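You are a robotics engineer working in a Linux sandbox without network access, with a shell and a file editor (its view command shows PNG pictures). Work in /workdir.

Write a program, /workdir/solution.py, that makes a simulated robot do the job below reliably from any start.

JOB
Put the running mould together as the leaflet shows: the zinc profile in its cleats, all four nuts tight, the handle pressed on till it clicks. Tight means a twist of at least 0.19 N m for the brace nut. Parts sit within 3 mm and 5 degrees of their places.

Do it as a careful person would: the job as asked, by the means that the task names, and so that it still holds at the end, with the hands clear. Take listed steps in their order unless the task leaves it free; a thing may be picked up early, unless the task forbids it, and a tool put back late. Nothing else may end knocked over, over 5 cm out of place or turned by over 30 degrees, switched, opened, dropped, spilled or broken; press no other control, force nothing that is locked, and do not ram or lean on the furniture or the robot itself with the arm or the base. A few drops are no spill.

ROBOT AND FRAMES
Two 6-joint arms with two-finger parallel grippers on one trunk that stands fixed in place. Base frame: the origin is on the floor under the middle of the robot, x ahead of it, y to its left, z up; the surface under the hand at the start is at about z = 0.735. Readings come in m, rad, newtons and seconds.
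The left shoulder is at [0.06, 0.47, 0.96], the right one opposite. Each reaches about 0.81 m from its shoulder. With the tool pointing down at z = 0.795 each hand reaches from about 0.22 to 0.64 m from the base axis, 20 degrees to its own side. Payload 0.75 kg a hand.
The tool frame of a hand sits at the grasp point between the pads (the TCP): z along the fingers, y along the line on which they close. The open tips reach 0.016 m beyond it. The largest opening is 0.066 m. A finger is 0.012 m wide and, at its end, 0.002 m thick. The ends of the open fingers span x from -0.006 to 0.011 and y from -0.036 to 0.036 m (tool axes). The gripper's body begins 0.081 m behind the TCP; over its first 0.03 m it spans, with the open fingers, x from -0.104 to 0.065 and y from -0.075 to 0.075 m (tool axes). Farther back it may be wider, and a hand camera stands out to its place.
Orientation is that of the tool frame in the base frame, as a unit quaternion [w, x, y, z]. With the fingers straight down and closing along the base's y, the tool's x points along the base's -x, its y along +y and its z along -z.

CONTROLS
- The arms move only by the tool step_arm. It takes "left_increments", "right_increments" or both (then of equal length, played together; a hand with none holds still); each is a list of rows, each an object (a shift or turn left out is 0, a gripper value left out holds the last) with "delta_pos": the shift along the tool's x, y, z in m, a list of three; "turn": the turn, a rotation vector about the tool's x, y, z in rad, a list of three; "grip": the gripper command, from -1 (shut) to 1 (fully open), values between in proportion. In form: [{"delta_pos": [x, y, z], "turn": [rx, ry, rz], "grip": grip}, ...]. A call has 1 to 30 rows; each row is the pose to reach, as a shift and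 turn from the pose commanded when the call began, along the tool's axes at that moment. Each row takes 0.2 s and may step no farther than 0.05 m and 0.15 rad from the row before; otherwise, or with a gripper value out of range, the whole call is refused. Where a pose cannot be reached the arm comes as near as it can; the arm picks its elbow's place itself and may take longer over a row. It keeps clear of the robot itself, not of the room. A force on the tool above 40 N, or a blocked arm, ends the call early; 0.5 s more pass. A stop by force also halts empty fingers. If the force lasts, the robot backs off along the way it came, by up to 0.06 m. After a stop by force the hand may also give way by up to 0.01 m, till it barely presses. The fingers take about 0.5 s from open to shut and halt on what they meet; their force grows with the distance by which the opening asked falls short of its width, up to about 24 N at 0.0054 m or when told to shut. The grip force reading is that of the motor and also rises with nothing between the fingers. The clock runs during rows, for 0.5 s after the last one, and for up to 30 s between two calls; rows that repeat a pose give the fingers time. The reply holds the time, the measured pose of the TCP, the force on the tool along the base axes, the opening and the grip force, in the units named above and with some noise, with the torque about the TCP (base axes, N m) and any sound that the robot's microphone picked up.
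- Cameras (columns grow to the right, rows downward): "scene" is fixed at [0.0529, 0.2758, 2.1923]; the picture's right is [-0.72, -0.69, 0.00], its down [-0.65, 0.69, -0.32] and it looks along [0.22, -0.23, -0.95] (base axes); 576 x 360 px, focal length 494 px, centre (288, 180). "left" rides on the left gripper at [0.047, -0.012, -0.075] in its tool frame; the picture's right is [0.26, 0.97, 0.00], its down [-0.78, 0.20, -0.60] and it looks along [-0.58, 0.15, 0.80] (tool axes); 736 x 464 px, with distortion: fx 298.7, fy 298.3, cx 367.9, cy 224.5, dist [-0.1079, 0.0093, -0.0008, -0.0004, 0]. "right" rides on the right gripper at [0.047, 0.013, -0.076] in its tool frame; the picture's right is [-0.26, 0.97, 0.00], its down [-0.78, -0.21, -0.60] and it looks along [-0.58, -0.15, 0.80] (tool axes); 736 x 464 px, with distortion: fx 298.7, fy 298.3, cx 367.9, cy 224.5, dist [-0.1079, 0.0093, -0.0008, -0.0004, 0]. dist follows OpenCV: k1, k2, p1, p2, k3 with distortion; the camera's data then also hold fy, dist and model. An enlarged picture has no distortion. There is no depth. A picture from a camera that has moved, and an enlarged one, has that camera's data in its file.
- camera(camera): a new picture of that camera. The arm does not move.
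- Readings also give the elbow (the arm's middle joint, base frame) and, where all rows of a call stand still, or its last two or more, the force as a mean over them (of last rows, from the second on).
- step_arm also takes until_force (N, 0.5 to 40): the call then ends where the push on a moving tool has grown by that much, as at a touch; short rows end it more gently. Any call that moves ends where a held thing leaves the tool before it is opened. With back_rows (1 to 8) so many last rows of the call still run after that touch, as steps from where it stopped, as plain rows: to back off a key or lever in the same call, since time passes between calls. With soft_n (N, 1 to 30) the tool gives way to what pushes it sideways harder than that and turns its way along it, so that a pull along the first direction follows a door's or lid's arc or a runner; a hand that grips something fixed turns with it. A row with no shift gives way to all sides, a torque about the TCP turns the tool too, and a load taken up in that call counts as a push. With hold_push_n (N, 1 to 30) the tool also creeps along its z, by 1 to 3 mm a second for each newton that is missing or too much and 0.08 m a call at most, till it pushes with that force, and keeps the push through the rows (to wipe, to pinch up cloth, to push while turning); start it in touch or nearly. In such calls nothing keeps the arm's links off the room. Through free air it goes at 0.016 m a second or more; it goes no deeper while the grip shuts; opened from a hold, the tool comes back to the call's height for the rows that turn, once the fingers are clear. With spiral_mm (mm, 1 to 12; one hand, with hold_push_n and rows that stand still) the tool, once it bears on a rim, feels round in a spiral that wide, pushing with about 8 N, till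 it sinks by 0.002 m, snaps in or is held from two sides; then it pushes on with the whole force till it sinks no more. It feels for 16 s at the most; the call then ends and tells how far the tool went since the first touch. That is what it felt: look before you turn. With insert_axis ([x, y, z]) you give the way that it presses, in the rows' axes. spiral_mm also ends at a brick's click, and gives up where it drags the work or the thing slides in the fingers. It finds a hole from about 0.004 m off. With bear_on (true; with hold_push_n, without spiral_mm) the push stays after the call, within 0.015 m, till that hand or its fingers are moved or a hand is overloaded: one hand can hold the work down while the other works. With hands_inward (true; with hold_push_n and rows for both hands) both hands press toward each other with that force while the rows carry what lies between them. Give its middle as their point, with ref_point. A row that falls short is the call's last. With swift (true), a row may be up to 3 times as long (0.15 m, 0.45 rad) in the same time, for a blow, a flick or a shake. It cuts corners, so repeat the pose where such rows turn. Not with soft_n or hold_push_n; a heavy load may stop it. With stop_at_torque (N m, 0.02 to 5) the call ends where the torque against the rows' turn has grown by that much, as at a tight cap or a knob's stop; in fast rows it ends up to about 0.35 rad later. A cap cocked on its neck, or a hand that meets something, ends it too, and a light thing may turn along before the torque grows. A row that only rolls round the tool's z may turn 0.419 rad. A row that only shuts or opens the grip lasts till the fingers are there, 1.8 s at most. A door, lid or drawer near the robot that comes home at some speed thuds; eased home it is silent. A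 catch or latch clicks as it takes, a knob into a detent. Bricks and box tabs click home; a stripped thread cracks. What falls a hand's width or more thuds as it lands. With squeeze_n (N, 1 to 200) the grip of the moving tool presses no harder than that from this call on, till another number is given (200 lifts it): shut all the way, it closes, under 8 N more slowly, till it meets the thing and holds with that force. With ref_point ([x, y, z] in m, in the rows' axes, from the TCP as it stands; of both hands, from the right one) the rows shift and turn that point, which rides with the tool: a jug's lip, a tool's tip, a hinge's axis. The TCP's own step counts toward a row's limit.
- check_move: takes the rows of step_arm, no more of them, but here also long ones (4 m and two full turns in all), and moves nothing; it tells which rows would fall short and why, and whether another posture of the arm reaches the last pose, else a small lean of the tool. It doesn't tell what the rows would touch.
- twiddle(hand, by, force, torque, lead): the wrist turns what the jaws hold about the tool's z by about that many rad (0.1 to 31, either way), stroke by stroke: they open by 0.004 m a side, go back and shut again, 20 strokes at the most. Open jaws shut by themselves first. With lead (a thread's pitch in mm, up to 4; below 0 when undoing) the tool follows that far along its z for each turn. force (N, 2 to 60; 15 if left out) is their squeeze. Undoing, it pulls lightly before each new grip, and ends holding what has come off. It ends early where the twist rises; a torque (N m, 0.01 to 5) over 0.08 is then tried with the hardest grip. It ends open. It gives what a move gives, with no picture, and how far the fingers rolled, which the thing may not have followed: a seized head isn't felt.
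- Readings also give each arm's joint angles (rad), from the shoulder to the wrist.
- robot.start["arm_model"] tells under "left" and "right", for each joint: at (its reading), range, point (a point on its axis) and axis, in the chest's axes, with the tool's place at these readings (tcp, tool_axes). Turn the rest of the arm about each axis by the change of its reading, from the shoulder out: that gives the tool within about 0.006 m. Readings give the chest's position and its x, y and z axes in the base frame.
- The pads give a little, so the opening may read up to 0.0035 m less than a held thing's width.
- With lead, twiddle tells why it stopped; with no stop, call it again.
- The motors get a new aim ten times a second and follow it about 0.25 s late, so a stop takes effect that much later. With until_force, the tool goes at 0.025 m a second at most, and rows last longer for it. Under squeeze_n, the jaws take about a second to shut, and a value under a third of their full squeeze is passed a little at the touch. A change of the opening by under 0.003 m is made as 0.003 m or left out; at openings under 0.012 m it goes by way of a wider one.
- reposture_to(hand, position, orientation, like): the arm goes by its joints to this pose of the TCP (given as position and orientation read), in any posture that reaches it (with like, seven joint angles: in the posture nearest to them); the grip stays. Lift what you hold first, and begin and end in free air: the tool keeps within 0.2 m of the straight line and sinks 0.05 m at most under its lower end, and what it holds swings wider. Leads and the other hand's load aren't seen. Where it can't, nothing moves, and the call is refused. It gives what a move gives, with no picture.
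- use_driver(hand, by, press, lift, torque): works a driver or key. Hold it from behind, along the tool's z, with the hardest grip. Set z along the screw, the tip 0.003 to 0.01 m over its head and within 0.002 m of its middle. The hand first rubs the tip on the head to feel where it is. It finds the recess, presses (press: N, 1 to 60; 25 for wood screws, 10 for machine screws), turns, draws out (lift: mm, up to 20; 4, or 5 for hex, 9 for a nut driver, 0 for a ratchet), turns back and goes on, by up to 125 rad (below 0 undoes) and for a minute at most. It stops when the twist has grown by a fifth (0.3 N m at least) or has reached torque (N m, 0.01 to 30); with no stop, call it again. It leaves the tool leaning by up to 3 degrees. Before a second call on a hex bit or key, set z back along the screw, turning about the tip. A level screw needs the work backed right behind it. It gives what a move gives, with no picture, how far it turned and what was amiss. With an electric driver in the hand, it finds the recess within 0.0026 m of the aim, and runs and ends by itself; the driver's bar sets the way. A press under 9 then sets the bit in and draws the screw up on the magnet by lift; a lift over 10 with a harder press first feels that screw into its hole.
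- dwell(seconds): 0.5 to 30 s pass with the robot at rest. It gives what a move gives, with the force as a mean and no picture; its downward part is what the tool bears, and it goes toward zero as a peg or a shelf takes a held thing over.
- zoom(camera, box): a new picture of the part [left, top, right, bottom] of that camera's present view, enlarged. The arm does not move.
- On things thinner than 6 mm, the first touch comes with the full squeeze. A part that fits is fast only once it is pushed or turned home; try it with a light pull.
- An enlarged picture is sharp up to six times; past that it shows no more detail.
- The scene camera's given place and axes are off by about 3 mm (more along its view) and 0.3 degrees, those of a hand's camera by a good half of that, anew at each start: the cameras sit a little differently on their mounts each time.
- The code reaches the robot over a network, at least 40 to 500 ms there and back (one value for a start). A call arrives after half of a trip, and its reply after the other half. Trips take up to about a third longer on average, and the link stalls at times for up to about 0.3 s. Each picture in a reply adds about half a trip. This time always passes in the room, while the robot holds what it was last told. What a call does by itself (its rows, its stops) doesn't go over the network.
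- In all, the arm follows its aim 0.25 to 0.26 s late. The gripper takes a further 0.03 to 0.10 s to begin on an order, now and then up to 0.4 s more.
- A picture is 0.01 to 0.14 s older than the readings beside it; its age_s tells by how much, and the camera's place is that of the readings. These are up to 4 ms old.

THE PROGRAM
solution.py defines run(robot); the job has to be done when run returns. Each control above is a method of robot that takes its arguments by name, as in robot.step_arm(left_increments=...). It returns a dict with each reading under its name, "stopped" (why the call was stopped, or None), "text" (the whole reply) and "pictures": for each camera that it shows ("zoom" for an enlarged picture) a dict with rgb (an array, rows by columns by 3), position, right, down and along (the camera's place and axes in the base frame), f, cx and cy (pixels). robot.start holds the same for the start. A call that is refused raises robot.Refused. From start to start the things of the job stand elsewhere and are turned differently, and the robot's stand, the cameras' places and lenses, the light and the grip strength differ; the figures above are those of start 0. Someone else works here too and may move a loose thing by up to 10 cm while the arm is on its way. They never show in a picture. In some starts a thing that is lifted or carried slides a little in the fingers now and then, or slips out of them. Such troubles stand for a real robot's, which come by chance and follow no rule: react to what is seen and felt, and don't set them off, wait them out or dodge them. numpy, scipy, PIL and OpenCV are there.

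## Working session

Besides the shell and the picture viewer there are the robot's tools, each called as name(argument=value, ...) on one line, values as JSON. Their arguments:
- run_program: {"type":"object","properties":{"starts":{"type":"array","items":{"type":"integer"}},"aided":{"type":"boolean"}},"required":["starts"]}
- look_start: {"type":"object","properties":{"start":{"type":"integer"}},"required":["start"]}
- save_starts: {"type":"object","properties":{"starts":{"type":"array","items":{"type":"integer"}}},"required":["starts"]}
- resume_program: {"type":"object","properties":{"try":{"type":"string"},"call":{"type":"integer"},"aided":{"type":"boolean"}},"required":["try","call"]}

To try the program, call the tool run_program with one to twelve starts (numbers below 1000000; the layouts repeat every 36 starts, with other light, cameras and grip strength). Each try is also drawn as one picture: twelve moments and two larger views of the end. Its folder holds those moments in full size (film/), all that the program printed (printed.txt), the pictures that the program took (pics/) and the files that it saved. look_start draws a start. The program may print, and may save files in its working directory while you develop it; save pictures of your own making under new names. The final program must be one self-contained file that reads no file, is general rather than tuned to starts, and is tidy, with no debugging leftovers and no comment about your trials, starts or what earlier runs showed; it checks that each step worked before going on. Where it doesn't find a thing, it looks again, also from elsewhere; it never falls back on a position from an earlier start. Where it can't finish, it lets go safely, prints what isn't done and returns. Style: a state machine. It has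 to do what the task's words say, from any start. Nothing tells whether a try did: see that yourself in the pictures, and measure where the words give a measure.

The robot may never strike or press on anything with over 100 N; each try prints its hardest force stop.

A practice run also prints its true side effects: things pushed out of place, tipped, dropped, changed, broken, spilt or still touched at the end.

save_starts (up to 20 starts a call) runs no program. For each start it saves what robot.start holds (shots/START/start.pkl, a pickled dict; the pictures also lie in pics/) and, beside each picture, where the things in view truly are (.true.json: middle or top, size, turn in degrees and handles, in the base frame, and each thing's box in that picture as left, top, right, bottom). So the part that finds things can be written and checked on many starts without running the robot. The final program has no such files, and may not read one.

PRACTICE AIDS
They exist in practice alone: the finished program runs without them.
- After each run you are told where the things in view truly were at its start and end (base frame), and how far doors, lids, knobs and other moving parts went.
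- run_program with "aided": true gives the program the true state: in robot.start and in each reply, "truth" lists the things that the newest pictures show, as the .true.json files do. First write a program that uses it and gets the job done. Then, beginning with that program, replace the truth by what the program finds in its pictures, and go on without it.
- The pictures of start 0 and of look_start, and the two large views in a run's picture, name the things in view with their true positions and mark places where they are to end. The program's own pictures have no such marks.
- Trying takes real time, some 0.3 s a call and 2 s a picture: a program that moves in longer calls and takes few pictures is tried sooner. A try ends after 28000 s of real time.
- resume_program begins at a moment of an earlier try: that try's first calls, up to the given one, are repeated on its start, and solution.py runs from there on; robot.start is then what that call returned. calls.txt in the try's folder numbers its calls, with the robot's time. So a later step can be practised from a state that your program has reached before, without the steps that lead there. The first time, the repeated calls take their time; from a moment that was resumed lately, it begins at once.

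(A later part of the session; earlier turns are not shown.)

run_program(starts=[220,223,225,230,232,233,236,237,238,241,245,249], aided=false)

```text
start 220: the program ran to its end; ended at 4848 s after 1794 calls; force stops 0; side effects: none; picture: runs/056_start220/film.png
truly, at the start (base frame, m): stock middle [0.486, -0.31, 0.797], turned -90.0 degrees; zinc profile middle [0.406, -0.285, 0.795], turned -90.0 degrees; pillar middle [0.343, 0.437, 0.774], turned 60.0 degrees; long brace middle [0.495, 0.31, 0.757], turned -89.0 degrees; pillar middle [0.222, 0.174, 0.774], turned 136.0 degrees; short brace middle [0.435, 0.31, 0.757], turned -92.0 degrees; brace nut middle [0.306, 0.188, 0.752], turned 67.0 degrees; brace nut middle [0.419, 0.429, 0.752], turned 180.0 degrees; brace nut middle [0.409, -0.147, 0.752], turned 49.0 degrees; brace nut middle [0.237, -0.333, 0.752], turned -88.0 degrees; red handle middle [0.342, -0.284, 0.758], turned -112.0 degrees; slipper middle [0.395, 0.08, 0.797], turned -90.0 degrees; running mould work board middle [0.4, 0.01, 0.749], turned -90.0 degrees
truly, at the end (base frame, m): stock middle [0.621, 0.462, 0.794], turned -14.0 degrees; zinc profile middle [0.649, 0.449, 0.796], turned -14.0 degrees; pillar middle [0.575, 0.579, 0.792], turned -156.0 degrees; long brace middle [0.621, 0.418, 0.834], turned 19.0 degrees; pillar middle [0.531, 0.386, 0.805], turned -148.0 degrees; short brace middle [0.615, 0.522, 0.829], turned -57.0 degrees; brace nut middle [0.235, 0.245, 0.752], turned 88.0 degrees; brace nut middle [0.577, 0.583, 0.84], turned -51.0 degrees; brace nut middle [0.302, -0.239, 0.752], turned 57.0 degrees; brace nut middle [0.237, -0.333, 0.752], turned -88.0 degrees; red handle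 middle [0.343, -0.284, 0.758], turned -112.0 degrees; slipper middle [0.553, 0.482, 0.797], turned -13.0 degrees
Setback in tighten: the fingers did not get hold of the nut
Setback in check: the nut is not on its seat
Setback in set_down: the left hand did not get to its place
Setback in set_down: the nut slipped out of the fingers
Setback in slide: the slipper is not where it was
Not found: the slipper
Not done: a tight nut on the far stud

start 223: the program ran to its end; ended at 1939 s after 1366 calls; force stops 0; side effects: none; picture: runs/056_start223/film.png
truly, at the start (base frame, m): stock middle [0.536, -0.36, 0.797], turned -90.0 degrees; zinc profile middle [0.456, -0.335, 0.795], turned -90.0 degrees; pillar middle [0.426, 0.181, 0.774], turned -3.0 degrees; long brace middle [0.545, 0.26, 0.757], turned -89.0 degrees; pillar middle [0.324, 0.138, 0.774], turned 75.0 degrees; short brace middle [0.485, 0.26, 0.757], turned -92.0 degrees; brace nut middle [0.317, 0.37, 0.752], turned -134.0 degrees; brace nut middle [0.481, 0.126, 0.752], turned -66.0 degrees; brace nut middle [0.384, -0.184, 0.752], turned 123.0 degrees; brace nut middle [0.33, -0.215, 0.752], turned -178.0 degrees; red handle middle [0.5, -0.175, 0.758], turned 114.0 degrees; running mould work board middle [0.45, -0.04, 0.749], turned -90.0 degrees; slipper middle [0.445, 0.03, 0.797], turned -90.0 degrees
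truly, at the end (base frame, m): stock middle [0.353, 0.016, 0.797], turned -93.0 degrees; zinc profile middle [0.344, -0.014, 0.8], turned -93.0 degrees; pillar middle [0.459, 0.081, 0.799], turned 125.0 degrees; long brace middle [0.307, 0.009, 0.834], turned -61.0 degrees; pillar middle [0.261, 0.091, 0.799], turned 81.0 degrees; short brace middle [0.406, 0.033, 0.834], turned -138.0 degrees; brace nut middle [0.26, 0.091, 0.847], turned -163.0 degrees; brace nut middle [0.46, 0.08, 0.847], turned 56.0 degrees; brace nut middle [0.352, -0.072, 0.847], turned 104.0 degrees; brace nut middle [0.355, -0.014, 0.847], turned 87.0 degrees; red handle middle [0.361, 0.091, 0.85], turned -97.0 degrees
The running mould is together.

start 225: the program ran to its end; ended at 1934 s after 1458 calls; force stops 0; side effects: none; picture: runs/056_start225/film.png
truly, at the start (base frame, m): stock middle [0.536, -0.36, 0.797], turned -90.0 degrees; zinc profile middle [0.456, -0.335, 0.795], turned -90.0 degrees; pillar middle [0.413, 0.386, 0.774], turned 55.0 degrees; long brace middle [0.545, 0.26, 0.757], turned -89.0 degrees; pillar middle [0.587, 0.166, 0.774], turned 131.0 degrees; short brace middle [0.485, 0.26, 0.757], turned -92.0 degrees; brace nut middle [0.333, 0.154, 0.752], turned 65.0 degrees; brace nut middle [0.392, 0.188, 0.752], turned -131.0 degrees; brace nut middle [0.403, -0.184, 0.752], turned 138.0 degrees; brace nut middle [0.293, -0.139, 0.752], turned 93.0 degrees; red handle middle [0.408, -0.367, 0.758], turned -112.0 degrees; slipper middle [0.445, 0.03, 0.797], turned -90.0 degrees; running mould work board middle [0.45, -0.04, 0.749], turned -90.0 degrees; leaflet middle [0.767, -0.074, 0.868], turned -92.0 degrees
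truly, at the end (base frame, m): stock middle [0.359, 0.007, 0.797], turned -91.0 degrees; zinc profile middle [0.351, -0.024, 0.8], turned -91.0 degrees; pillar middle [0.464, 0.072, 0.799], turned 67.0 degrees; long brace middle [0.313, -0.001, 0.834], turned -60.0 degrees; pillar middle [0.265, 0.079, 0.799], turned 127.0 degrees; short brace middle [0.413, 0.024, 0.834], turned 43.0 degrees; brace nut middle [0.264, 0.08, 0.847], turned 43.0 degrees; brace nut middle [0.464, 0.073, 0.847], turned 154.0 degrees; brace nut middle [0.362, -0.024, 0.847], turned 1.0 degrees; brace nut middle [0.36, -0.082, 0.847], turned 69.0 degrees; red handle middle [0.364, 0.081, 0.85], turned 137.0 degrees
The running mould is together.

start 230: the program ran to its end; ended at 2054 s after 1387 calls; force stops 0; side effects: none; picture: runs/056_start230/film.png
truly, at the start (base frame, m): stock middle [0.486, -0.26, 0.797], turned -90.0 degrees; zinc profile middle [0.406, -0.235, 0.795], turned -90.0 degrees; pillar middle [0.295, 0.437, 0.774], turned 131.0 degrees; long brace middle [0.495, 0.36, 0.757], turned -89.0 degrees; pillar middle [0.237, 0.255, 0.774], turned 37.0 degrees; short brace middle [0.435, 0.36, 0.757], turned -92.0 degrees; brace nut middle [0.354, 0.495, 0.752], turned -177.0 degrees; brace nut middle [0.256, 0.202, 0.752], turned 39.0 degrees; brace nut middle [0.359, -0.151, 0.752], turned 8.0 degrees; brace nut middle [0.359, 0.017, 0.752], turned -137.0 degrees; red handle middle [0.426, -0.104, 0.758], turned -40.0 degrees; running mould work board middle [0.4, 0.06, 0.749], turned -90.0 degrees; slipper middle [0.395, 0.13, 0.797], turned -90.0 degrees; leaflet middle [0.715, -0.01, 0.868], turned -94.0 degrees
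truly, at the end (base frame, m): stock middle [0.322, 0.016, 0.797], turned -92.0 degrees; zinc profile middle [0.315, -0.015, 0.8], turned -92.0 degrees; pillar middle [0.229, 0.088, 0.799], turned 3.0 degrees; long brace middle [0.277, 0.008, 0.834], turned -59.0 degrees; pillar middle [0.428, 0.082, 0.799], turned -173.0 degrees; short brace middle [0.376, 0.033, 0.834], turned -137.0 degrees; brace nut middle [0.323, -0.073, 0.847], turned 98.0 degrees; brace nut middle [0.428, 0.081, 0.847], turned -43.0 degrees; brace nut middle [0.325, -0.015, 0.847], turned 117.0 degrees; brace nut middle [0.228, 0.089, 0.847], turned -153.0 degrees; red handle middle [0.328, 0.09, 0.85], turned 144.0 degrees
The running mould is together.

start 232: the program ran to its end; ended at 1747 s after 1388 calls; force stops 0; side effects: none; picture: runs/056_start232/film.png
truly, at the start (base frame, m): stock middle [0.486, -0.41, 0.797], turned -90.0 degrees; zinc profile middle [0.406, -0.385, 0.795], turned -90.0 degrees; pillar middle [0.291, 0.349, 0.774], turned 39.0 degrees; long brace middle [0.495, 0.21, 0.757], turned -89.0 degrees; pillar middle [0.337, 0.348, 0.774], turned 165.0 degrees; short brace middle [0.435, 0.21, 0.757], turned -92.0 degrees; brace nut middle [0.259, 0.055, 0.752], turned 32.0 degrees; brace nut middle [0.255, 0.132, 0.752], turned -143.0 degrees; brace nut middle [0.34, -0.451, 0.752], turned 142.0 degrees; brace nut middle [0.589, -0.436, 0.747], turned -78.0 degrees; red handle middle [0.357, -0.311, 0.758], turned 162.0 degrees; slipper middle [0.395, -0.02, 0.797], turned -90.0 degrees; running mould work board middle [0.4, -0.09, 0.749], turned -90.0 degrees; leaflet middle [0.722, -0.072, 0.868], turned -92.0 degrees
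truly, at the end (base frame, m): stock middle [0.316, 0.011, 0.797], turned -91.0 degrees; zinc profile middle [0.309, -0.019, 0.8], turned -91.0 degrees; pillar middle [0.222, 0.083, 0.799], turned 37.0 degrees; long brace middle [0.27, 0.002, 0.834], turned -59.0 degrees; pillar middle [0.421, 0.077, 0.799], turned 99.0 degrees; short brace middle [0.37, 0.029, 0.834], turned 44.0 degrees; brace nut middle [0.421, 0.077, 0.847], turned -126.0 degrees; brace nut middle [0.221, 0.084, 0.847], turned -171.0 degrees; brace nut middle [0.32, -0.019, 0.847], turned 62.0 degrees; brace nut middle [0.319, -0.077, 0.847], turned -77.0 degrees; red handle middle [0.322, 0.086, 0.85], turned 134.0 degrees
Setback in pick: the nut is not where it was
The running mould is together.

start 233: the program ran to its end; ended at 1746 s after 1273 calls; force stops 0; side effects: none; picture: runs/056_start233/film.png
truly, at the start (base frame, m): stock middle [0.486, -0.31, 0.797], turned -90.0 degrees; zinc profile middle [0.406, -0.285, 0.795], turned -90.0 degrees; pillar middle [0.28, 0.143, 0.774], turned 176.0 degrees; long brace middle [0.495, 0.31, 0.757], turned -89.0 degrees; pillar middle [0.346, 0.215, 0.774], turned -165.0 degrees; short brace middle [0.435, 0.31, 0.757], turned -92.0 degrees; brace nut middle [0.274, 0.457, 0.752], turned -156.0 degrees; brace nut middle [0.356, 0.328, 0.752], turned -66.0 degrees; brace nut middle [0.39, -0.187, 0.752], turned 5.0 degrees; brace nut middle [0.438, -0.436, 0.752], turned 105.0 degrees; red handle middle [0.29, -0.193, 0.758], turned 165.0 degrees; running mould work board middle [0.4, 0.01, 0.749], turned -90.0 degrees; slipper middle [0.395, 0.08, 0.797], turned -90.0 degrees
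truly, at the end (base frame, m): stock middle [0.324, 0.009, 0.797], turned -93.0 degrees; zinc profile middle [0.315, -0.021, 0.8], turned -93.0 degrees; pillar middle [0.232, 0.084, 0.799], turned 170.0 degrees; long brace middle [0.278, 0.002, 0.834], turned -61.0 degrees; pillar middle [0.431, 0.073, 0.799], turned 25.0 degrees; short brace middle [0.378, 0.025, 0.834], turned 42.0 degrees; brace nut middle [0.232, 0.084, 0.847], turned -126.0 degrees; brace nut middle [0.431, 0.073, 0.847], turned -138.0 degrees; brace nut middle [0.326, -0.021, 0.847], turned 60.0 degrees; brace nut middle [0.323, -0.079, 0.847], turned -91.0 degrees; red handle middle [0.331, 0.084, 0.85], turned -114.0 degrees
The running mould is together.

start 236: the program ran to its end; ended at 1659 s after 1318 calls; force stops 0; side effects: none; picture: runs/056_start236/film.png
truly, at the start (base frame, m): stock middle [0.486, -0.21, 0.797], turned -90.0 degrees; zinc profile middle [0.406, -0.185, 0.795], turned -90.0 degrees; pillar middle [0.276, 0.503, 0.774], turned 78.0 degrees; long brace middle [0.495, 0.41, 0.757], turned -89.0 degrees; pillar middle [0.579, 0.278, 0.774], turned -109.0 degrees; short brace middle [0.435, 0.41, 0.757], turned -92.0 degrees; brace nut middle [0.336, 0.336, 0.752], turned -154.0 degrees; brace nut middle [0.317, 0.459, 0.752], turned -31.0 degrees; brace nut middle [0.358, -0.166, 0.752], turned 124.0 degrees; brace nut middle [0.458, 0.036, 0.752], turned -134.0 degrees; red handle middle [0.359, -0.078, 0.758], turned -1.0 degrees; running mould work board middle [0.4, 0.11, 0.749], turned -90.0 degrees; slipper middle [0.395, 0.18, 0.797], turned -90.0 degrees; leaflet middle [0.723, 0.027, 0.868], turned -94.0 degrees
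truly, at the end (base frame, m): stock middle [0.33, 0.021, 0.797], turned -91.0 degrees; zinc profile middle [0.323, -0.008, 0.8], turned -91.0 degrees; pillar middle [0.435, 0.089, 0.799], turned -41.0 degrees; long brace middle [0.284, 0.011, 0.834], turned -58.0 degrees; pillar middle [0.236, 0.091, 0.799], turned -97.0 degrees; short brace middle [0.384, 0.039, 0.834], turned -136.0 degrees; brace nut middle [0.333, -0.067, 0.847], turned -151.0 degrees; brace nut middle [0.435, 0.089, 0.847], turned -2.0 degrees; brace nut middle [0.334, -0.009, 0.847], turned 16.0 degrees; brace nut middle [0.235, 0.092, 0.847], turned -161.0 degrees; red handle middle [0.335, 0.096, 0.85], turned -45.0 degrees
The running mould is together.

start 237: the program ran to its end; ended at 2729 s after 1559 calls; force stops 0; side effects: none; picture: runs/056_start237/film.png
truly, at the start (base frame, m): stock middle [0.586, -0.31, 0.797], turned -90.0 degrees; zinc profile middle [0.506, -0.285, 0.795], turned -90.0 degrees; pillar middle [0.45, 0.404, 0.774], turned 139.0 degrees; long brace middle [0.595, 0.31, 0.757], turned -89.0 degrees; pillar middle [0.331, 0.393, 0.774], turned 46.0 degrees; short brace middle [0.535, 0.31, 0.757], turned -92.0 degrees; brace nut middle [0.642, 0.233, 0.752], turned -9.0 degrees; brace nut middle [0.553, 0.173, 0.752], turned 35.0 degrees; brace nut middle [0.394, -0.123, 0.752], turned -20.0 degrees; brace nut middle [0.435, -0.429, 0.752], turned 164.0 degrees; red handle middle [0.512, -0.122, 0.758], turned -68.0 degrees; running mould work board middle [0.5, 0.01, 0.749], turned -90.0 degrees; slipper middle [0.495, 0.08, 0.797], turned -90.0 degrees
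truly, at the end (base frame, m): stock middle [0.414, -0.024, 0.797], turned -88.0 degrees; zinc profile middle [0.409, -0.055, 0.8], turned -88.0 degrees; pillar middle [0.317, 0.043, 0.799], turned 22.0 degrees; long brace middle [0.37, -0.035, 0.834], turned -56.0 degrees; pillar middle [0.515, 0.048, 0.799], turned 144.0 degrees; short brace middle [0.467, -0.004, 0.834], turned 47.0 degrees; brace nut middle [0.421, -0.112, 0.847], turned -76.0 degrees; brace nut middle [0.516, 0.048, 0.847], turned 122.0 degrees; brace nut middle [0.316, 0.043, 0.847], turned 86.0 degrees; brace nut middle [0.419, -0.054, 0.847], turned -170.0 degrees; red handle middle [0.416, 0.051, 0.85], turned 138.0 degrees
Setback in pick: the nut is not where it was
The running mould is together.

start 238: the program ran to its end; ended at 2129 s after 1440 calls; force stops 0; side effects: none; picture: runs/056_start238/film.png
truly, at the start (base frame, m): stock middle [0.586, -0.36, 0.797], turned -90.0 degrees; zinc profile middle [0.506, -0.335, 0.795], turned -90.0 degrees; pillar middle [0.339, 0.08, 0.774], turned -140.0 degrees; long brace middle [0.595, 0.26, 0.757], turned -89.0 degrees; pillar middle [0.349, 0.197, 0.774], turned 142.0 degrees; short brace middle [0.535, 0.26, 0.757], turned -92.0 degrees; brace nut middle [0.542, 0.145, 0.752], turned 83.0 degrees; brace nut middle [0.431, 0.115, 0.752], turned 55.0 degrees; brace nut middle [0.47, -0.265, 0.752], turned -70.0 degrees; brace nut middle [0.59, -0.148, 0.752], turned -59.0 degrees; red handle middle [0.507, -0.219, 0.758], turned 88.0 degrees; slipper middle [0.495, 0.03, 0.797], turned -90.0 degrees; running mould work board middle [0.5, -0.04, 0.749], turned -90.0 degrees
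truly, at the end (base frame, m): stock middle [0.408, -0.03, 0.797], turned -94.0 degrees; zinc profile middle [0.4, -0.06, 0.8], turned -94.0 degrees; pillar middle [0.517, 0.03, 0.799], turned 126.0 degrees; long brace middle [0.362, -0.037, 0.834], turned -63.0 degrees; pillar middle [0.318, 0.046, 0.799], turned 134.0 degrees; short brace middle [0.463, -0.015, 0.834], turned 41.0 degrees; brace nut middle [0.318, 0.046, 0.847], turned 54.0 degrees; brace nut middle [0.517, 0.031, 0.847], turned 119.0 degrees; brace nut middle [0.41, -0.061, 0.847], turned 28.0 degrees; brace nut middle [0.406, -0.119, 0.847], turned -80.0 degrees; red handle middle [0.418, 0.044, 0.85], turned 120.0 degrees
The running mould is together.

start 241: the program ran to its end; ended at 339 s after 131 calls; force stops 0; side effects: none; picture: runs/056_start241/film.png
truly, at the start (base frame, m): stock middle [0.586, -0.36, 0.797], turned -90.0 degrees; zinc profile middle [0.506, -0.335, 0.795], turned -90.0 degrees; pillar middle [0.536, 0.371, 0.774], turned -95.0 degrees; long brace middle [0.595, 0.26, 0.757], turned -89.0 degrees; pillar middle [0.447, -0.086, 0.774], turned -78.0 degrees; short brace middle [0.535, 0.26, 0.757], turned -92.0 degrees; brace nut middle [0.453, 0.407, 0.752], turned 81.0 degrees; brace nut middle [0.671, 0.267, 0.752], turned 69.0 degrees; brace nut middle [0.587, -0.188, 0.752], turned -77.0 degrees; brace nut middle [0.427, -0.473, 0.752], turned 35.0 degrees; red handle middle [0.423, -0.234, 0.758], turned -49.0 degrees; slipper middle [0.495, 0.03, 0.797], turned -90.0 degrees; running mould work board middle [0.5, -0.04, 0.749], turned -90.0 degrees
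truly, at the end (base frame, m): stock middle [0.586, -0.36, 0.797], turned -90.0 degrees; zinc profile middle [0.506, -0.335, 0.795], turned -90.0 degrees; pillar middle [0.536, 0.371, 0.774], turned -95.0 degrees; long brace middle [0.595, 0.26, 0.757], turned -89.0 degrees; pillar middle [0.402, 0.348, 0.774], turned 45.0 degrees; short brace middle [0.535, 0.26, 0.757], turned -92.0 degrees; brace nut middle [0.453, 0.407, 0.752], turned 81.0 degrees; brace nut middle [0.671, 0.267, 0.752], turned 69.0 degrees; brace nut middle [0.587, -0.188, 0.752], turned -77.0 degrees; brace nut middle [0.427, -0.473, 0.752], turned 35.0 degrees; red handle middle [0.423, -0.234, 0.758], turned -49.0 degrees
Setback in pick: the slipper sits badly in the fingers
There is no way to get on with the stock in the slipper's groove
Not done: the stock in the slipper's groove

start 245: the program ran to its end; ended at 2389 s after 1337 calls; force stops 0; side effects: none; picture: runs/056_start245/film.png
truly, at the start (base frame, m): stock middle [0.586, -0.31, 0.797], turned -90.0 degrees; zinc profile middle [0.506, -0.285, 0.795], turned -90.0 degrees; pillar middle [0.465, 0.214, 0.774], turned 54.0 degrees; long brace middle [0.595, 0.31, 0.757], turned -89.0 degrees; pillar middle [0.342, 0.228, 0.774], turned -78.0 degrees; short brace middle [0.535, 0.31, 0.757], turned -92.0 degrees; brace nut middle [0.334, 0.352, 0.752], turned -64.0 degrees; brace nut middle [0.339, 0.269, 0.752], turned 77.0 degrees; brace nut middle [0.496, -0.184, 0.752], turned 55.0 degrees; brace nut middle [0.465, -0.104, 0.752], turned 112.0 degrees; red handle middle [0.434, -0.3, 0.758], turned -31.0 degrees; slipper middle [0.495, 0.08, 0.797], turned -90.0 degrees; running mould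 work board middle [0.5, 0.01, 0.749], turned -90.0 degrees
truly, at the end (base frame, m): stock middle [0.417, -0.169, 0.797], turned -93.0 degrees; zinc profile middle [0.409, -0.198, 0.8], turned -93.0 degrees; pillar middle [0.523, -0.104, 0.799], turned -85.0 degrees; long brace middle [0.37, -0.176, 0.834], turned 119.0 degrees; pillar middle [0.325, -0.095, 0.798], turned -82.0 degrees; short brace middle [0.471, -0.152, 0.834], turned -137.0 degrees; brace nut middle [0.393, 0.285, 0.752], turned -62.0 degrees; brace nut middle [0.524, -0.104, 0.847], turned -172.0 degrees; brace nut middle [0.419, -0.199, 0.847], turned 17.0 degrees; brace nut middle [0.324, -0.095, 0.847], turned 162.0 degrees; red handle middle [0.384, -0.418, 0.764], turned -81.0 degrees
Setback in pick: the nut is not where it was
There is no way to get on with a tight nut on the end stud
Not done: a tight nut on the end stud

start 249: the program ran to its end; ended at 2112 s after 1509 calls; force stops 0; side effects: none; picture: runs/056_start249/film.png
truly, at the start (base frame, m): stock middle [0.586, -0.41, 0.797], turned -90.0 degrees; zinc profile middle [0.506, -0.385, 0.795], turned -90.0 degrees; pillar middle [0.411, 0.038, 0.774], turned 41.0 degrees; long brace middle [0.595, 0.21, 0.757], turned -89.0 degrees; pillar middle [0.419, 0.306, 0.774], turned -12.0 degrees; short brace middle [0.535, 0.21, 0.757], turned -92.0 degrees; brace nut middle [0.689, 0.189, 0.747], turned -151.0 degrees; brace nut middle [0.34, 0.186, 0.752], turned -108.0 degrees; brace nut middle [0.541, -0.407, 0.752], turned -3.0 degrees; brace nut middle [0.456, -0.155, 0.752], turned 57.0 degrees; red handle middle [0.486, -0.256, 0.758], turned -82.0 degrees; slipper middle [0.495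, -0.02, 0.797], turned -90.0 degrees; running mould work board middle [0.5, -0.09, 0.749], turned -90.0 degrees
truly, at the end (base frame, m): stock middle [0.411, -0.022, 0.797], turned -89.0 degrees; zinc profile middle [0.405, -0.052, 0.8], turned -89.0 degrees; pillar middle [0.513, 0.05, 0.799], turned 38.0 degrees; long brace middle [0.366, -0.032, 0.834], turned -57.0 degrees; pillar middle [0.314, 0.046, 0.799], turned -20.0 degrees; short brace middle [0.464, -0.001, 0.834], turned -134.0 degrees; brace nut middle [0.417, -0.109, 0.847], turned 144.0 degrees; brace nut middle [0.514, 0.049, 0.847], turned -104.0 degrees; brace nut middle [0.416, -0.051, 0.847], turned 150.0 degrees; brace nut middle [0.314, 0.047, 0.847], turned 14.0 degrees; red handle middle [0.414, 0.054, 0.85], turned 104.0 degrees
Setback in pick: the slipper sits badly in the fingers
The running mould is together.
```

```bash
cd /workdir; grep -n "^==\|PLAN\|Setback\|Done\|permits\|NEWPLACE\|no way\|upright\|   at\|STOP\|UNSET" runs/056_start220/log.txt | cut -c1-200 | sed -n '/short brace on its studs/,$p' | head -90
```

```text
396:Done: the short brace on its studs
397:== choose call 496 t 628 cpu 140
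398:   PLAN fit nut by left cost 0.3 from [425.2 430.4 743.7] tilt 0 to [445.1  84.2 845.2] slants 0 0 w 34.6
399:== pick call 496 t 628 cpu 143
405:   PLAN fit nut by left cost 0.1 from [430.9 429.7 792.8] tilt 4 to [445.1  84.2 845.2] slants 2 2 w 24.3
406:== fit call 509 t 651 cpu 144
441:== check call 559 t 696 cpu 153
448:== choose call 564 t 696 cpu 154
449:== tighten call 564 t 696 cpu 155
450:   upright left hold w26 slant 15 cost 5.3
461:   [598] UNSETTLED stroke left 2.2 f [10.  -9.7 -0.3] lag [-2.1 18.5  7.7 -2.4 -3.2  0.1]
471:   [632] UNSETTLED stroke left 2.6 f [ 11.5 -10.4  -1.3] lag [ -6.3  29.1 -16.2   0.2  13.1  -1.4]
486:   [702] UNSETTLED stroke left 20.3 f [ -1.8 -19.6  11.5] lag [ 52.3 -35.4 -12.   40.  -16.4 -21.7]
487:   at 703 stroke:2524 < tighten:2720
488:Setback in tighten: the fingers did not get hold of the nut
489:== recover call 703 t 885 cpu 162
490:== choose call 707 t 892 cpu 162
491:== check call 707 t 892 cpu 162
509:   at 725 check:2708
510:Setback in check: the nut is not on its seat
511:== recover call 725 t 920 cpu 168
512:== choose call 727 t 924 cpu 168
513:== search call 727 t 924 cpu 168
643:== choose call 904 t 1556 cpu 569
644:   permits left True
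645:   PLAN ferry nut by left cost 0.3 from [429.9  98.7 839.1] tilt 2 to [286.4 300.4 744.2] slants 2 0 w 65.9
646:== pick call 905 t 1556 cpu 571
652:   PLAN ferry nut by left cost 0.3 from [432.3 101.6 873.2] tilt 11 to [286.4 300.4 744.2] slants 5 13 w 25.9
653:== set_down call 915 t 1586 cpu 572
654:   at 920 travel:1067 < hover:2119 < set_down:2232 < set_down:2683
655:Setback in set_down: the left hand did not get to its place
656:== recover call 920 t 1595 cpu 572
657:== choose call 921 t 1598 cpu 572
658:   PLAN ferry nut by left cost 0.4 from [305.3 293.5 878.1] tilt 6 to [566.1 441.  744.2] slants 14 13 w 24.6
659:== set_down call 921 t 1598 cpu 573
661:   [927] STOPPED step_arm: stopped in row 8 (left hand): the held thing left the tool; the commanded pose is now the measured one
662:   at 927 send:787 < send:2962 < follow:826 < glide:835 < set_down:2236 < set_down:2683
663:Setback in set_down: the nut slipped out of the fingers
664:== recover call 927 t 1610 cpu 574
665:== choose call 929 t 1614 cpu 574
666:== search call 929 t 1614 cpu 574
786:== choose call 1061 t 2048 cpu 825
787:   PLAN slide stock by left cost 0.1 from [340.8  87.8 745.2] tilt 1 to [340.9  50.8 744.4] slants 1 1 w 65.9
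788:== slide call 1061 t 2048 cpu 827
791:   at 1065 check_lying:2135 < close_on:2157 < g:2946 < slide:2250 < slide:2688
792:Setback in slide: the slipper is not where it was
793:== recover call 1065 t 2058 cpu 828
794:== choose call 1067 t 2064 cpu 828
795:== search call 1067 t 2064 cpu 828
917:== choose call 1260 t 2763 cpu 1288
918:== search call 1260 t 2763 cpu 1288
1053:== choose call 1517 t 3743 cpu 1927
1054:== search call 1517 t 3743 cpu 1927
1219:== choose call 1792 t 4827 cpu 2649
1221:== give_up call 1792 t 4827 cpu 2649
```

```bash
cd /workdir && tail -40 runs/056_start241/log.txt | cut -c1-220; echo; grep -n -B12 -A22 "sits badly" runs/056_start249/log.txt | cut -c1-200
```

```text
   PLAN ferry pillar by left cost 2.8 from [456.  -85.2 744.3] tilt 0 to [409.3 350.6 744.3] slants 38 38 w 66.0
== pick call 88 t 246 cpu 89
      pic 91 l f298 boar:0.93 slip:0.83 leaf:0.15 zinc:0.23 pill:1.00 hand:0.69 nut:0.97
      pic 93 l f298 boar:0.96 slip:0.83 leaf:0.13 pill:1.00 hand:0.74 nut:0.95
   grip 100 w 21.0 tips [458.2 -88.4 783.5] f [-4.7  7.3  1.4]
   closed pick 100 21.0 66.0
      pic 102 l f298 boar:0.93 slip:0.85 leaf:0.21 pill:0.99 zinc:0.55 hand:0.82
   PLAN ferry pillar by left cost 1.1 from [455.2 -85.7 785. ] tilt 1 to [409.3 350.6 744.3] slants 37 37 w 21.0
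== set_down call 102 t 277 cpu 90
      pic 105 l f298 boar:0.95 pill:0.93 pill:0.98
      pic 108 l f298 boar:0.92 pill:0.93 pill:1.00
      pic 113 l f298 boar:0.96 pill:0.91 pill:0.99
== choose call 113 t 296 cpu 91
   permits left True
   PLAN ferry slipper by left cost 4.5 from [504.4  30.6 744.5] tilt 0 to [426.4  15.5 744.3] slants 53 52 w 34.0
== pick call 114 t 296 cpu 94
      pic 117 l f298 boar:0.84 slip:0.88 leaf:0.20 long:0.84 stoc:0.98 shor:0.92 pill:1.00 nut:0.80 nut:0.09 nut:0.79 nut:0.23
      pic 119 l f298 boar:0.92 slip:0.92 long:0.91 stoc:1.00 shor:0.92 pill:1.00 nut:0.90 nut:0.16 nut:0.57 nut:0.23
   grip 122 w 49.8 tips [437.3  30.4 752.4] f [-3.9  6.4  3.8]
   closed pick 122 49.8 66.0
      pic 124 l f298 boar:0.82 slip:0.65 long:0.93 stoc:0.97 shor:0.89 pill:0.97 nut:0.77 nut:0.21
   at 124 pick:2666
Setback in pick: the slipper sits badly in the fingers
== recover call 124 t 316 cpu 95
== choose call 125 t 320 cpu 95
There is no way to get on with the stock in the slipper's groove
== give_up call 125 t 320 cpu 95
   [127] STOPPED step_arm: stopped in row 12 (left hand): the force on the tool changed by as much as was asked; the commanded pose now lies on the row's line, as far along as the tool got
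Not done: the stock in the slipper's groove
Not done: the zinc profile in its cleats
Not done: a pillar on the far stud
Not done: a pillar on the near stud
Not done: the long brace on its studs
Not done: the short brace on its studs
Not done: a tight nut on the far stud
Not done: a tight nut on the near stud
Not done: a tight nut on the middle stud
Not done: a tight nut on the end stud
Not done: the handle pressed on its peg
END call 131 t 338 cpu 95 mem 302

89-      pic 122 r f298 boar:1.00 hand:0.92
90-      pic 127 r f298 boar:0.88 stoc:0.56 hand:0.83
91-== choose call 127 t 255 cpu 64
92-   permits right True
93-   PLAN ferry slipper by right cost 4.7 from [497.1 -20.5 744.4] tilt 0 to [ 419.5 -200.8  744.3] slants 52 52 w 42.6
94-== pick call 128 t 255 cpu 69
95-      pic 132 r f298 boar:0.89 slip:0.89 leaf:0.23 long:0.85 pill:0.90 shor:0.91 stoc:0.86 zinc:0.52 nut:0.72 nut:0.45
96-      pic 134 r f298 boar:0.85 slip:0.86 leaf:0.75 pill:1.00 long:1.00 shor:0.98 stoc:0.79 zinc:0.48 nut:0.78
97-   grip 140 w 49.9 tips [429.8 -21.4 754. ] f [-3.9 -8.4  3.2]
98-   closed pick 140 65.9 49.9
99-      pic 142 r f298 boar:0.73 slip:0.90 pill:1.00 long:0.96 shor:0.98 stoc:0.76 zinc:0.46 nut:0.51
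100-   at 142 pick:2666
101:Setback in pick: the slipper sits badly in the fingers
102-== recover call 142 t 282 cpu 71
103-== choose call 143 t 284 cpu 71
104-   permits right True
105-   PLAN ferry slipper by right cost 2.1 from [493.  -24.8 817.5] tilt 6 to [ 472.5 -190.6  744.2] slants 51 57 w 49.9
106-== set_down call 144 t 284 cpu 71
107-      pic 148 r f298 boar:0.85 slip:0.86 leaf:1.00 long:0.88 nut:0.62
108-      pic 151 r f298 boar:0.92 slip:0.82 long:0.61 nut:0.82
109-      pic 156 r f298 boar:0.74 slip:0.92 leaf:0.23 stoc:0.85 zinc:0.84 long:0.92 nut:0.62
110-== choose call 156 t 306 cpu 73
111-   PLAN ferry slipper by right cost 0.8 from [ 475.  -190.1  744.3] tilt 0 to [ 419.6 -200.8  744.2] slants 8 7 w 62.7
112-== pick call 156 t 306 cpu 77
113-      pic 159 r f298 boar:0.95 slip:0.93 leaf:1.00 zinc:0.23 nut:0.85
114-      pic 161 r f298 boar:0.96 slip:0.96 leaf:1.00 zinc:0.21 nut:0.70
115-   grip 165 w 49.9 tips [ 530.1 -188.4  752.2] f [ 0.9 -0.3  3.5]
116-   closed pick 165 65.9 49.9
117-      pic 167 r f298 boar:0.92 slip:0.95 leaf:1.00 zinc:0.23 nut:0.77
118-   PLAN ferry slipper by right cost 0.1 from [ 472.4 -189.2  785.6] tilt 1 to [ 419.6 -200.8  744.2] slants 7 7 w 49.9
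119-== set_down call 167 t 328 cpu 78
120-      pic 170 r f298 boar:0.98 slip:0.98 leaf:0.84 stoc:0.90 zinc:0.57
121-      pic 173 r f298 boar:0.98 slip:0.99 leaf:0.23 stoc:0.63
122-      pic 177 r f298 boar:0.96 slip:0.93 leaf:0.86 stoc:0.88
123-== choose call 177 t 341 cpu 80
```

```bash
cd /workdir && grep -n "PLAN\|Setback\|Done\|permits\|no way\|   at\|STOP\|UNSET" runs/056_start245/log.txt | cut -c1-200 | tail -42; ls runs/056_start245/ | grep choose | tr '\n' ' '
```

```text
158:Done: the stock in the slipper's groove
160:   PLAN fit zinc by right cost 0.2 from [ 508.6 -283.9  744.2] tilt 1 to [411.2 -76.7 766.7] slants 1 0 w 30.2
167:   PLAN fit zinc by right cost 0.1 from [ 508.7 -283.2  784.5] tilt 1 to [411.1 -76.7 766.7] slants 1 0 w 1.1
179:   [275] UNSETTLED line_up right 1.6 f [-2.4 -2.8 -0.9] lag [ -1.3 -11.6  11.3  -3.5  -2.1  -0.9]
239:Done: the zinc profile in its cleats
241:   PLAN slide stock by left cost 0.2 from [420.4  23.3 744.7] tilt 0 to [420.1 171.7 744.4] slants 0 0 w 62.6
253:   PLAN fit pillar by left cost 0.3 from [342.4 421.  744.3] tilt 0 to [520.8 167.4 767.8] slants 0 0 w 30.2
260:   PLAN fit pillar by left cost 0.2 from [343.7 418.5 787.4] tilt 4 to [521.  167.5 767.8] slants 1 4 w 20.9
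269:   [387] UNSETTLED line_up left 2.3 f [-10.1   6.8  -1.9] lag [ -3.  -14.9  10.9   3.9  -4.1  -3.6]
308:Done: a pillar on the far stud
310:   PLAN fit pillar by left cost 0.0 from [344.7 229.6 744.1] tilt 0 to [321.4 167.  768. ] slants 0 0 w 33.8
317:   PLAN fit pillar by left cost 0.0 from [344.  230.  792.3] tilt 0 to [321.5 166.7 768. ] slants 0 0 w 20.9
367:Done: a pillar on the near stud
369:   PLAN fit long brace by left cost 0.2 from [597.4 312.  751.9] tilt 0 to [373.3  87.4 828.8] slants 0 0 w 33.8
376:   PLAN fit long brace by left cost 0.0 from [600.5 312.4 795.5] tilt 0 to [373.3  87.4 828.8] slants 0 1 w 21.2
414:Done: the long brace on its studs
416:   PLAN fit short brace by left cost 0.1 from [537.4 311.8 751.9] tilt 0 to [473.2 117.7 828.7] slants 0 0 w 34.6
423:   PLAN fit short brace by left cost 0.1 from [539.6 310.9 797. ] tilt 1 to [473.1 117.5 828.8] slants 0 1 w 21.2
458:Done: the short brace on its studs
460:   PLAN fit nut by left cost 0.4 from [336.6 353.2 744.2] tilt 0 to [522.3 168.5 844.9] slants 0 0 w 34.6
464:   at 605 check_lying:2135 < close_on:2157 < g:2946 < pick:2180 < pick:2662
465:Setback in pick: the nut is not where it was
489:   PLAN fit nut by left cost 0.4 from [341.2 271.  744.1] tilt 0 to [522.3 168.1 845. ] slants 0 0 w 58.3
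496:   PLAN fit nut by left cost 0.3 from [343.8 271.1 793.6] tilt 2 to [522.3 168.1 845. ] slants 0 2 w 25.9
573:   [785] UNSETTLED stroke left 1.9 f [10.8 -6.9 -0.2] lag [ -2.7  19.6 -11.9   4.4   7.7  -1.9]
583:Done: a tight nut on the far stud
585:   PLAN slide stock by left cost 0.1 from [419.7 168.9 744.6] tilt 1 to [419.9  51.8 744.2] slants 1 1 w 37.1
597:   PLAN fit nut by right cost 0.8 from [ 504.5 -399.2  744.2] tilt 1 to [322.3  52.9 844.7] slants 7 8 w 38.5
604:   PLAN fit nut by right cost 0.5 from [ 503.7 -400.6  791.1] tilt 2 to [322.3  52.8 844.7] slants 7 9 w 25.9
667:   [999] UNSETTLED stroke left 1.6 f [-3.   4.4  0.1] lag [  0.9 -20.5   3.5  -0.2  -7.1  -3.3]
673:Done: a tight nut on the near stud
675:   PLAN fit nut by right cost 0.5 from [ 404.1 -258.8  744.3] tilt 0 to [426.8 -45.8 844.9] slants 7 8 w 38.5
682:   PLAN fit nut by right cost 0.2 from [ 402.4 -257.8  792.1] tilt 2 to [427.2 -45.4 844.9] slants 8 9 w 25.9
741:   [1173] UNSETTLED stroke right 2.3 f [-5.2 -6.2  0. ] lag [ -3.6 -25.6  14.9  -2.8 -15.5   1.6]
751:Done: a tight nut on the middle stud
753:   PLAN slide stock by left cost 0.1 from [423.   53.6 744.4] tilt 0 to [422.9  96.6 744.6] slants 0 0 w 30.6
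762:   PLAN slide stock by left cost 0.0 from [421.9  94.7 744.5] tilt 0 to [421.8 126.5 744.5] slants 0 0 w 30.2
771:   PLAN slide stock by left cost 1.5 from [421.2 124.8 744.5] tilt 0 to [421.6 -68.6 744.6] slants 22 22 w 30.2
790:   PLAN ferry handle by right cost 2.3 from [ 447.5 -281.2  755.3] tilt 81 to [ 386.8 -417.9  745.8] slants 36 36 w 37.4
797:   PLAN ferry handle by right cost 1.0 from [ 444.6 -280.4  804.3] tilt 81 to [ 386.8 -417.9  745.8] slants 36 36 w 29.5
803:   PLAN slide stock by right cost 0.4 from [427.7 -65.1 744.4] tilt 0 to [427.8 -98.7 744.5] slants 8 8 w 42.1
812:There is no way to get on with a tight nut on the end stud
cp0_choose.pkl cp101_choose.pkl cp1026_choose.pkl cp1074_choose.pkl cp1216_choose.pkl cp1235_choose.pkl cp1251_choose.pkl cp127_choose.pkl cp1289_choose.pkl cp1315_choose.pkl cp1333_choose.pkl cp148_choose.pkl cp174_choose.pkl cp242_choose.pkl cp337_choose.pkl cp361_choose.pkl cp427_choose.pkl cp493_choose.pkl cp549_choose.pkl cp600_choose.pkl cp608_choose.pkl cp620_choose.pkl cp688_choose.pkl cp80_choose.pkl cp824_choose.pkl cp845_choose.pkl cp894_choose.pkl 
```

```bash
cd /workdir && sed -n 449,530p runs/056_start220/log.txt | cut -c1-200; sed -n 686,708p runs/056_start220/calls.txt | tr '\n' ';'; sed -n 625,656p runs/056_start220/log.txt | cut -c1-160
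```

```text
== tighten call 564 t 696 cpu 155
   upright left hold w26 slant 15 cost 5.3
      pic 570 r f298 boar:0.99 slip:0.97 stoc:0.74 long:0.97 shor:1.00 zinc:1.00 hand:0.86 nut:0.88 nut:0.92
      pic 572 r f298 boar:0.98 slip:0.99 stoc:0.82 long:0.95 zinc:1.00 hand:0.88 nut:0.93 nut:0.84
   grip 575 w 25.7 tips [342.1 -84.  791.7] f [-1.5 -0.8  6.6]
   closed start 575 40.2 25.7
      pic 576 r f535 
      pic 577 l f298 boar:0.97 slip:0.89 stoc:0.89 shor:0.89 long:0.99 zinc:0.86 pill:0.92 nut:0.82 leaf:1.00 nut:0.96
   nut 577 [-0.1 -0.4  6.3] slipper [344.5  82.9 744.7] 0.3
      pic 591 r f536 
      pic 592 l f298 boar:0.99 slip:0.92 stoc:0.99 shor:0.94 long:1.00 zinc:1.00 pill:0.89 nut:0.73 leaf:1.00 nut:0.85
   nut 592 [ 0.  -0.1  5.5] slipper [344.3  82.9 744.7] 0.3
   [598] UNSETTLED stroke left 2.2 f [10.  -9.7 -0.3] lag [-2.1 18.5  7.7 -2.4 -3.2  0.1]
      pic 605 r f536 
      pic 606 l f298 boar:0.99 slip:0.93 stoc:0.88 shor:0.92 long:1.00 zinc:0.95 pill:0.97 nut:0.76 leaf:1.00 nut:0.87
   nut 606 [ 0.  -0.2  4.7] slipper [346.4  83.5 744.7] 0.1
      pic 616 r f539 
      pic 617 l f298 boar:0.99 slip:0.92 stoc:0.97 shor:0.94 long:1.00 zinc:1.00 pill:0.91 nut:0.84 leaf:1.00 nut:0.93
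   nut 617 [0.1 0.1 3.9] slipper [346.6  82.9 744.7] -0.1
      pic 625 r f537 
      pic 626 l f298 boar:0.99 slip:0.93 stoc:0.98 shor:0.95 long:1.00 zinc:0.99 pill:0.89 nut:0.84 leaf:1.00 nut:1.00
   nut 626 [-0.   0.2  3. ] slipper [346.9  82.7 744.8] -0.1
   [632] UNSETTLED stroke left 2.6 f [ 11.5 -10.4  -1.3] lag [ -6.3  29.1 -16.2   0.2  13.1  -1.4]
      pic 639 r f539 
      pic 640 l f298 boar:0.99 slip:0.94 stoc:0.93 shor:0.93 long:1.00 zinc:0.99 pill:1.00 nut:0.85 leaf:1.00 nut:0.86
   nut 640 [-0.2  0.4  2.2] slipper [345.5  82.5 744.8] 0.1
      pic 651 r f537 
      pic 652 l f298 boar:1.00 slip:0.94 stoc:0.99 shor:0.91 long:1.00 zinc:1.00 pill:0.94 nut:0.80 leaf:1.00 nut:1.00
   nut 652 [0.  0.4 1.4] slipper [345.5  82.6 744.8] 0.4
   snug False turned 36.3 firm 0.00 w 24.3 7 7 12 8 4
      pic 666 r f539 
      pic 667 l f298 boar:0.99 slip:0.92 stoc:0.97 shor:0.96 long:1.00 zinc:1.00 pill:0.96 nut:0.85 leaf:1.00 nut:0.96
   nut 667 [0.  0.3 0.5] slipper [344.5  83.  744.8] 0.9
   snug False turned 39.1 firm 0.56 w 18.6 7 7 12 8 4 5 4 0 4 4 1 6 12 20 28 28 24 12 -4 31 26 26 -13
      pic 695 r f537 
      pic 696 l f298 boar:0.99 slip:0.85 stoc:0.94 shor:0.94 long:1.00 zinc:0.95 pill:0.94 nut:0.85 leaf:1.00 nut:0.88
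   nut 696 [0.2 0.8 0.4] slipper [345.1  86.7 744.9] 1.1
   [702] UNSETTLED stroke left 20.3 f [ -1.8 -19.6  11.5] lag [ 52.3 -35.4 -12.   40.  -16.4 -21.7]
   at 703 stroke:2524 < tighten:2720
Setback in tighten: the fingers did not get hold of the nut
== recover call 703 t 885 cpu 162
== choose call 707 t 892 cpu 162
== check call 707 t 892 cpu 162
      pic 708 r f298 boar:0.97 slip:0.57 stoc:0.23 long:0.51 zinc:0.46 hand:0.90 nut:0.98 nut:0.93
      pic 709 r f298 boar:0.98 slip:0.52 stoc:0.23 long:0.46 zinc:0.23 hand:0.89 nut:0.98 nut:0.95
      pic 710 r f745 boar:1.00
      pic 711 l f298 boar:0.98 slip:0.23 leaf:1.00
      pic 712 l f855 slip:0.15
   NOTSEATED 712
      pic 715 l f298 boar:0.84 slip:0.14 leaf:0.94
      pic 716 l f1353 boar:1.00 slip:0.20
      pic 718 l f298 boar:0.98 slip:0.22 leaf:0.99 hand:0.77 nut:0.83
      pic 719 l f1328 boar:0.93 slip:0.16
   NOTSEATED 719
      pic 721 l f298 boar:1.00 slip:0.16 leaf:1.00 nut:0.96
      pic 722 l f1337 boar:1.00 slip:0.11
      pic 724 l f298 boar:0.98 slip:0.15 leaf:0.23
      pic 725 l f1337 slip:0.07
   NOTSEATED 725
   rest False [-0.  -0.   8.3] turn [ 0. -0.  0.]
   at 725 check:2708
Setback in check: the nut is not on its seat
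== recover call 725 t 920 cpu 168
== choose call 727 t 924 cpu 168
== search call 727 t 924 cpu 168
      pic 729 l f298 boar:0.93 slip:0.23 leaf:1.00 hand:0.71 nut:0.89
      pic 731 l f298 boar:0.99 slip:0.16 leaf:1.00
      pic 733 l f298 boar:1.00 slip:0.15 leaf:1.00 nut:0.94
      pic 735 l f298 boar:1.00 leaf:0.86
      pic 738 l f298 boar:0.97 leaf:0.23
      pic 741 l f298 boar:1.00 leaf:0.97
      pic 744 l f298 boar:0.99 leaf:0.23
      pic 747 l f298 boar:0.99 leaf:0.92
      pic 750 l f298 boar:0.97 leaf:1.00 hand:0.78
      pic 753 l f298 boar:1.00 leaf:0.84
      pic 756 l f298 boar:0.97 leaf:1.00 hand:0.77
      pic 759 l f298 boar:1.00 leaf:1.00
      pic 762 l f298 boar:0.99 leaf:1.00
      pic 766 r f298 boar:0.57 slip:0.01 leaf:0.23
      pic 769 r f298 boar:1.00 leaf:1.00
      pic 773 l f298 boar:1.00 leaf:0.89
      pic 776 l f298 boar:0.97 leaf:0.23
686 866.1 s step_arm;687 867.3 s step_arm;688 868.6 s step_arm;689 869.8 s step_arm;690 871.0 s step_arm;691 872.2 s step_arm;692 873.5 s step_arm;693 874.9 s step_arm;694 877.3 s step_arm;695 877.4 s zoom;696 877.6 s camera;697 879.1 s step_arm;698 879.9 s step_arm;699 880.7 s step_arm;700 881.8 s step_arm;701 882.6 s step_arm;702 883.4 s step_arm;703 884.9 s step_arm;704 886.3 s step_arm;705 888.7 s step_arm;706 889.9 s step_arm;707 892.3 s step_arm;708 892.5 s camera;      pic 894 l f298 boar:1.00 leaf:1.00
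      pic 897 l f298 boar:1.00 leaf:0.99
      pic 900 l f298 boar:0.96 slip:0.15 leaf:1.00
      pic 903 l f298 boar:0.96 slip:0.21 leaf:1.00 nut:0.82 nut:1.00
    board [407.   10.7 748.7] tilt 0
    leaflet [743.1  44.1 869.1] tilt 1
    slipper [342.2  87.9 797.8] tilt 0
    stock [337.1  17.  796.9] tilt 1
    zinc [330.2 -13.1 799.2] tilt 1
    long brace [292.7   8.6 834.3] tilt 1
    short brace [391.9  39.6 833.7] tilt 1
    pillar [441.4  89.7 798.6] tilt 1
    pillar [242.2  88.7 797.3] tilt 0
    nut [430.1  98.5 847.1] tilt 2
    nut [ 309.8 -238.5  752.4] tilt 0
    nut [313.  188.9 752.3] tilt 1
    nut [ 244.9 -332.   753. ] tilt 1
    handle [ 349.6 -283.6  758.6] tilt 81
== choose call 904 t 1556 cpu 569
   permits left True
   PLAN ferry nut by left cost 0.3 from [429.9  98.7 839.1] tilt 2 to [286.4 300.4 744.2] slants 2 0 w 65.9
== pick call 905 t 1556 cpu 571
      pic 908 l f298 boar:0.97 slip:0.15 nut:0.73 hand:0.88
      pic 910 l f298 boar:0.89 slip:0.17 nut:0.80 hand:0.96
   grip 913 w 26.2 tips [431.6  99.1 847.7] f [ 2.5 -3.7  6.7]
   closed pick 913 26.2 65.9
      pic 915 l f298 boar:0.89 slip:0.23 nut:0.85 hand:0.90
   PLAN ferry nut by left cost 0.3 from [432.3 101.6 873.2] tilt 11 to [286.4 300.4 744.2] slants 5 13 w 25.9
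== set_down call 915 t 1586 cpu 572
   at 920 travel:1067 < hover:2119 < set_down:2232 < set_down:2683
Setback in set_down: the left hand did not get to its place
== recover call 920 t 1595 cpu 572
```

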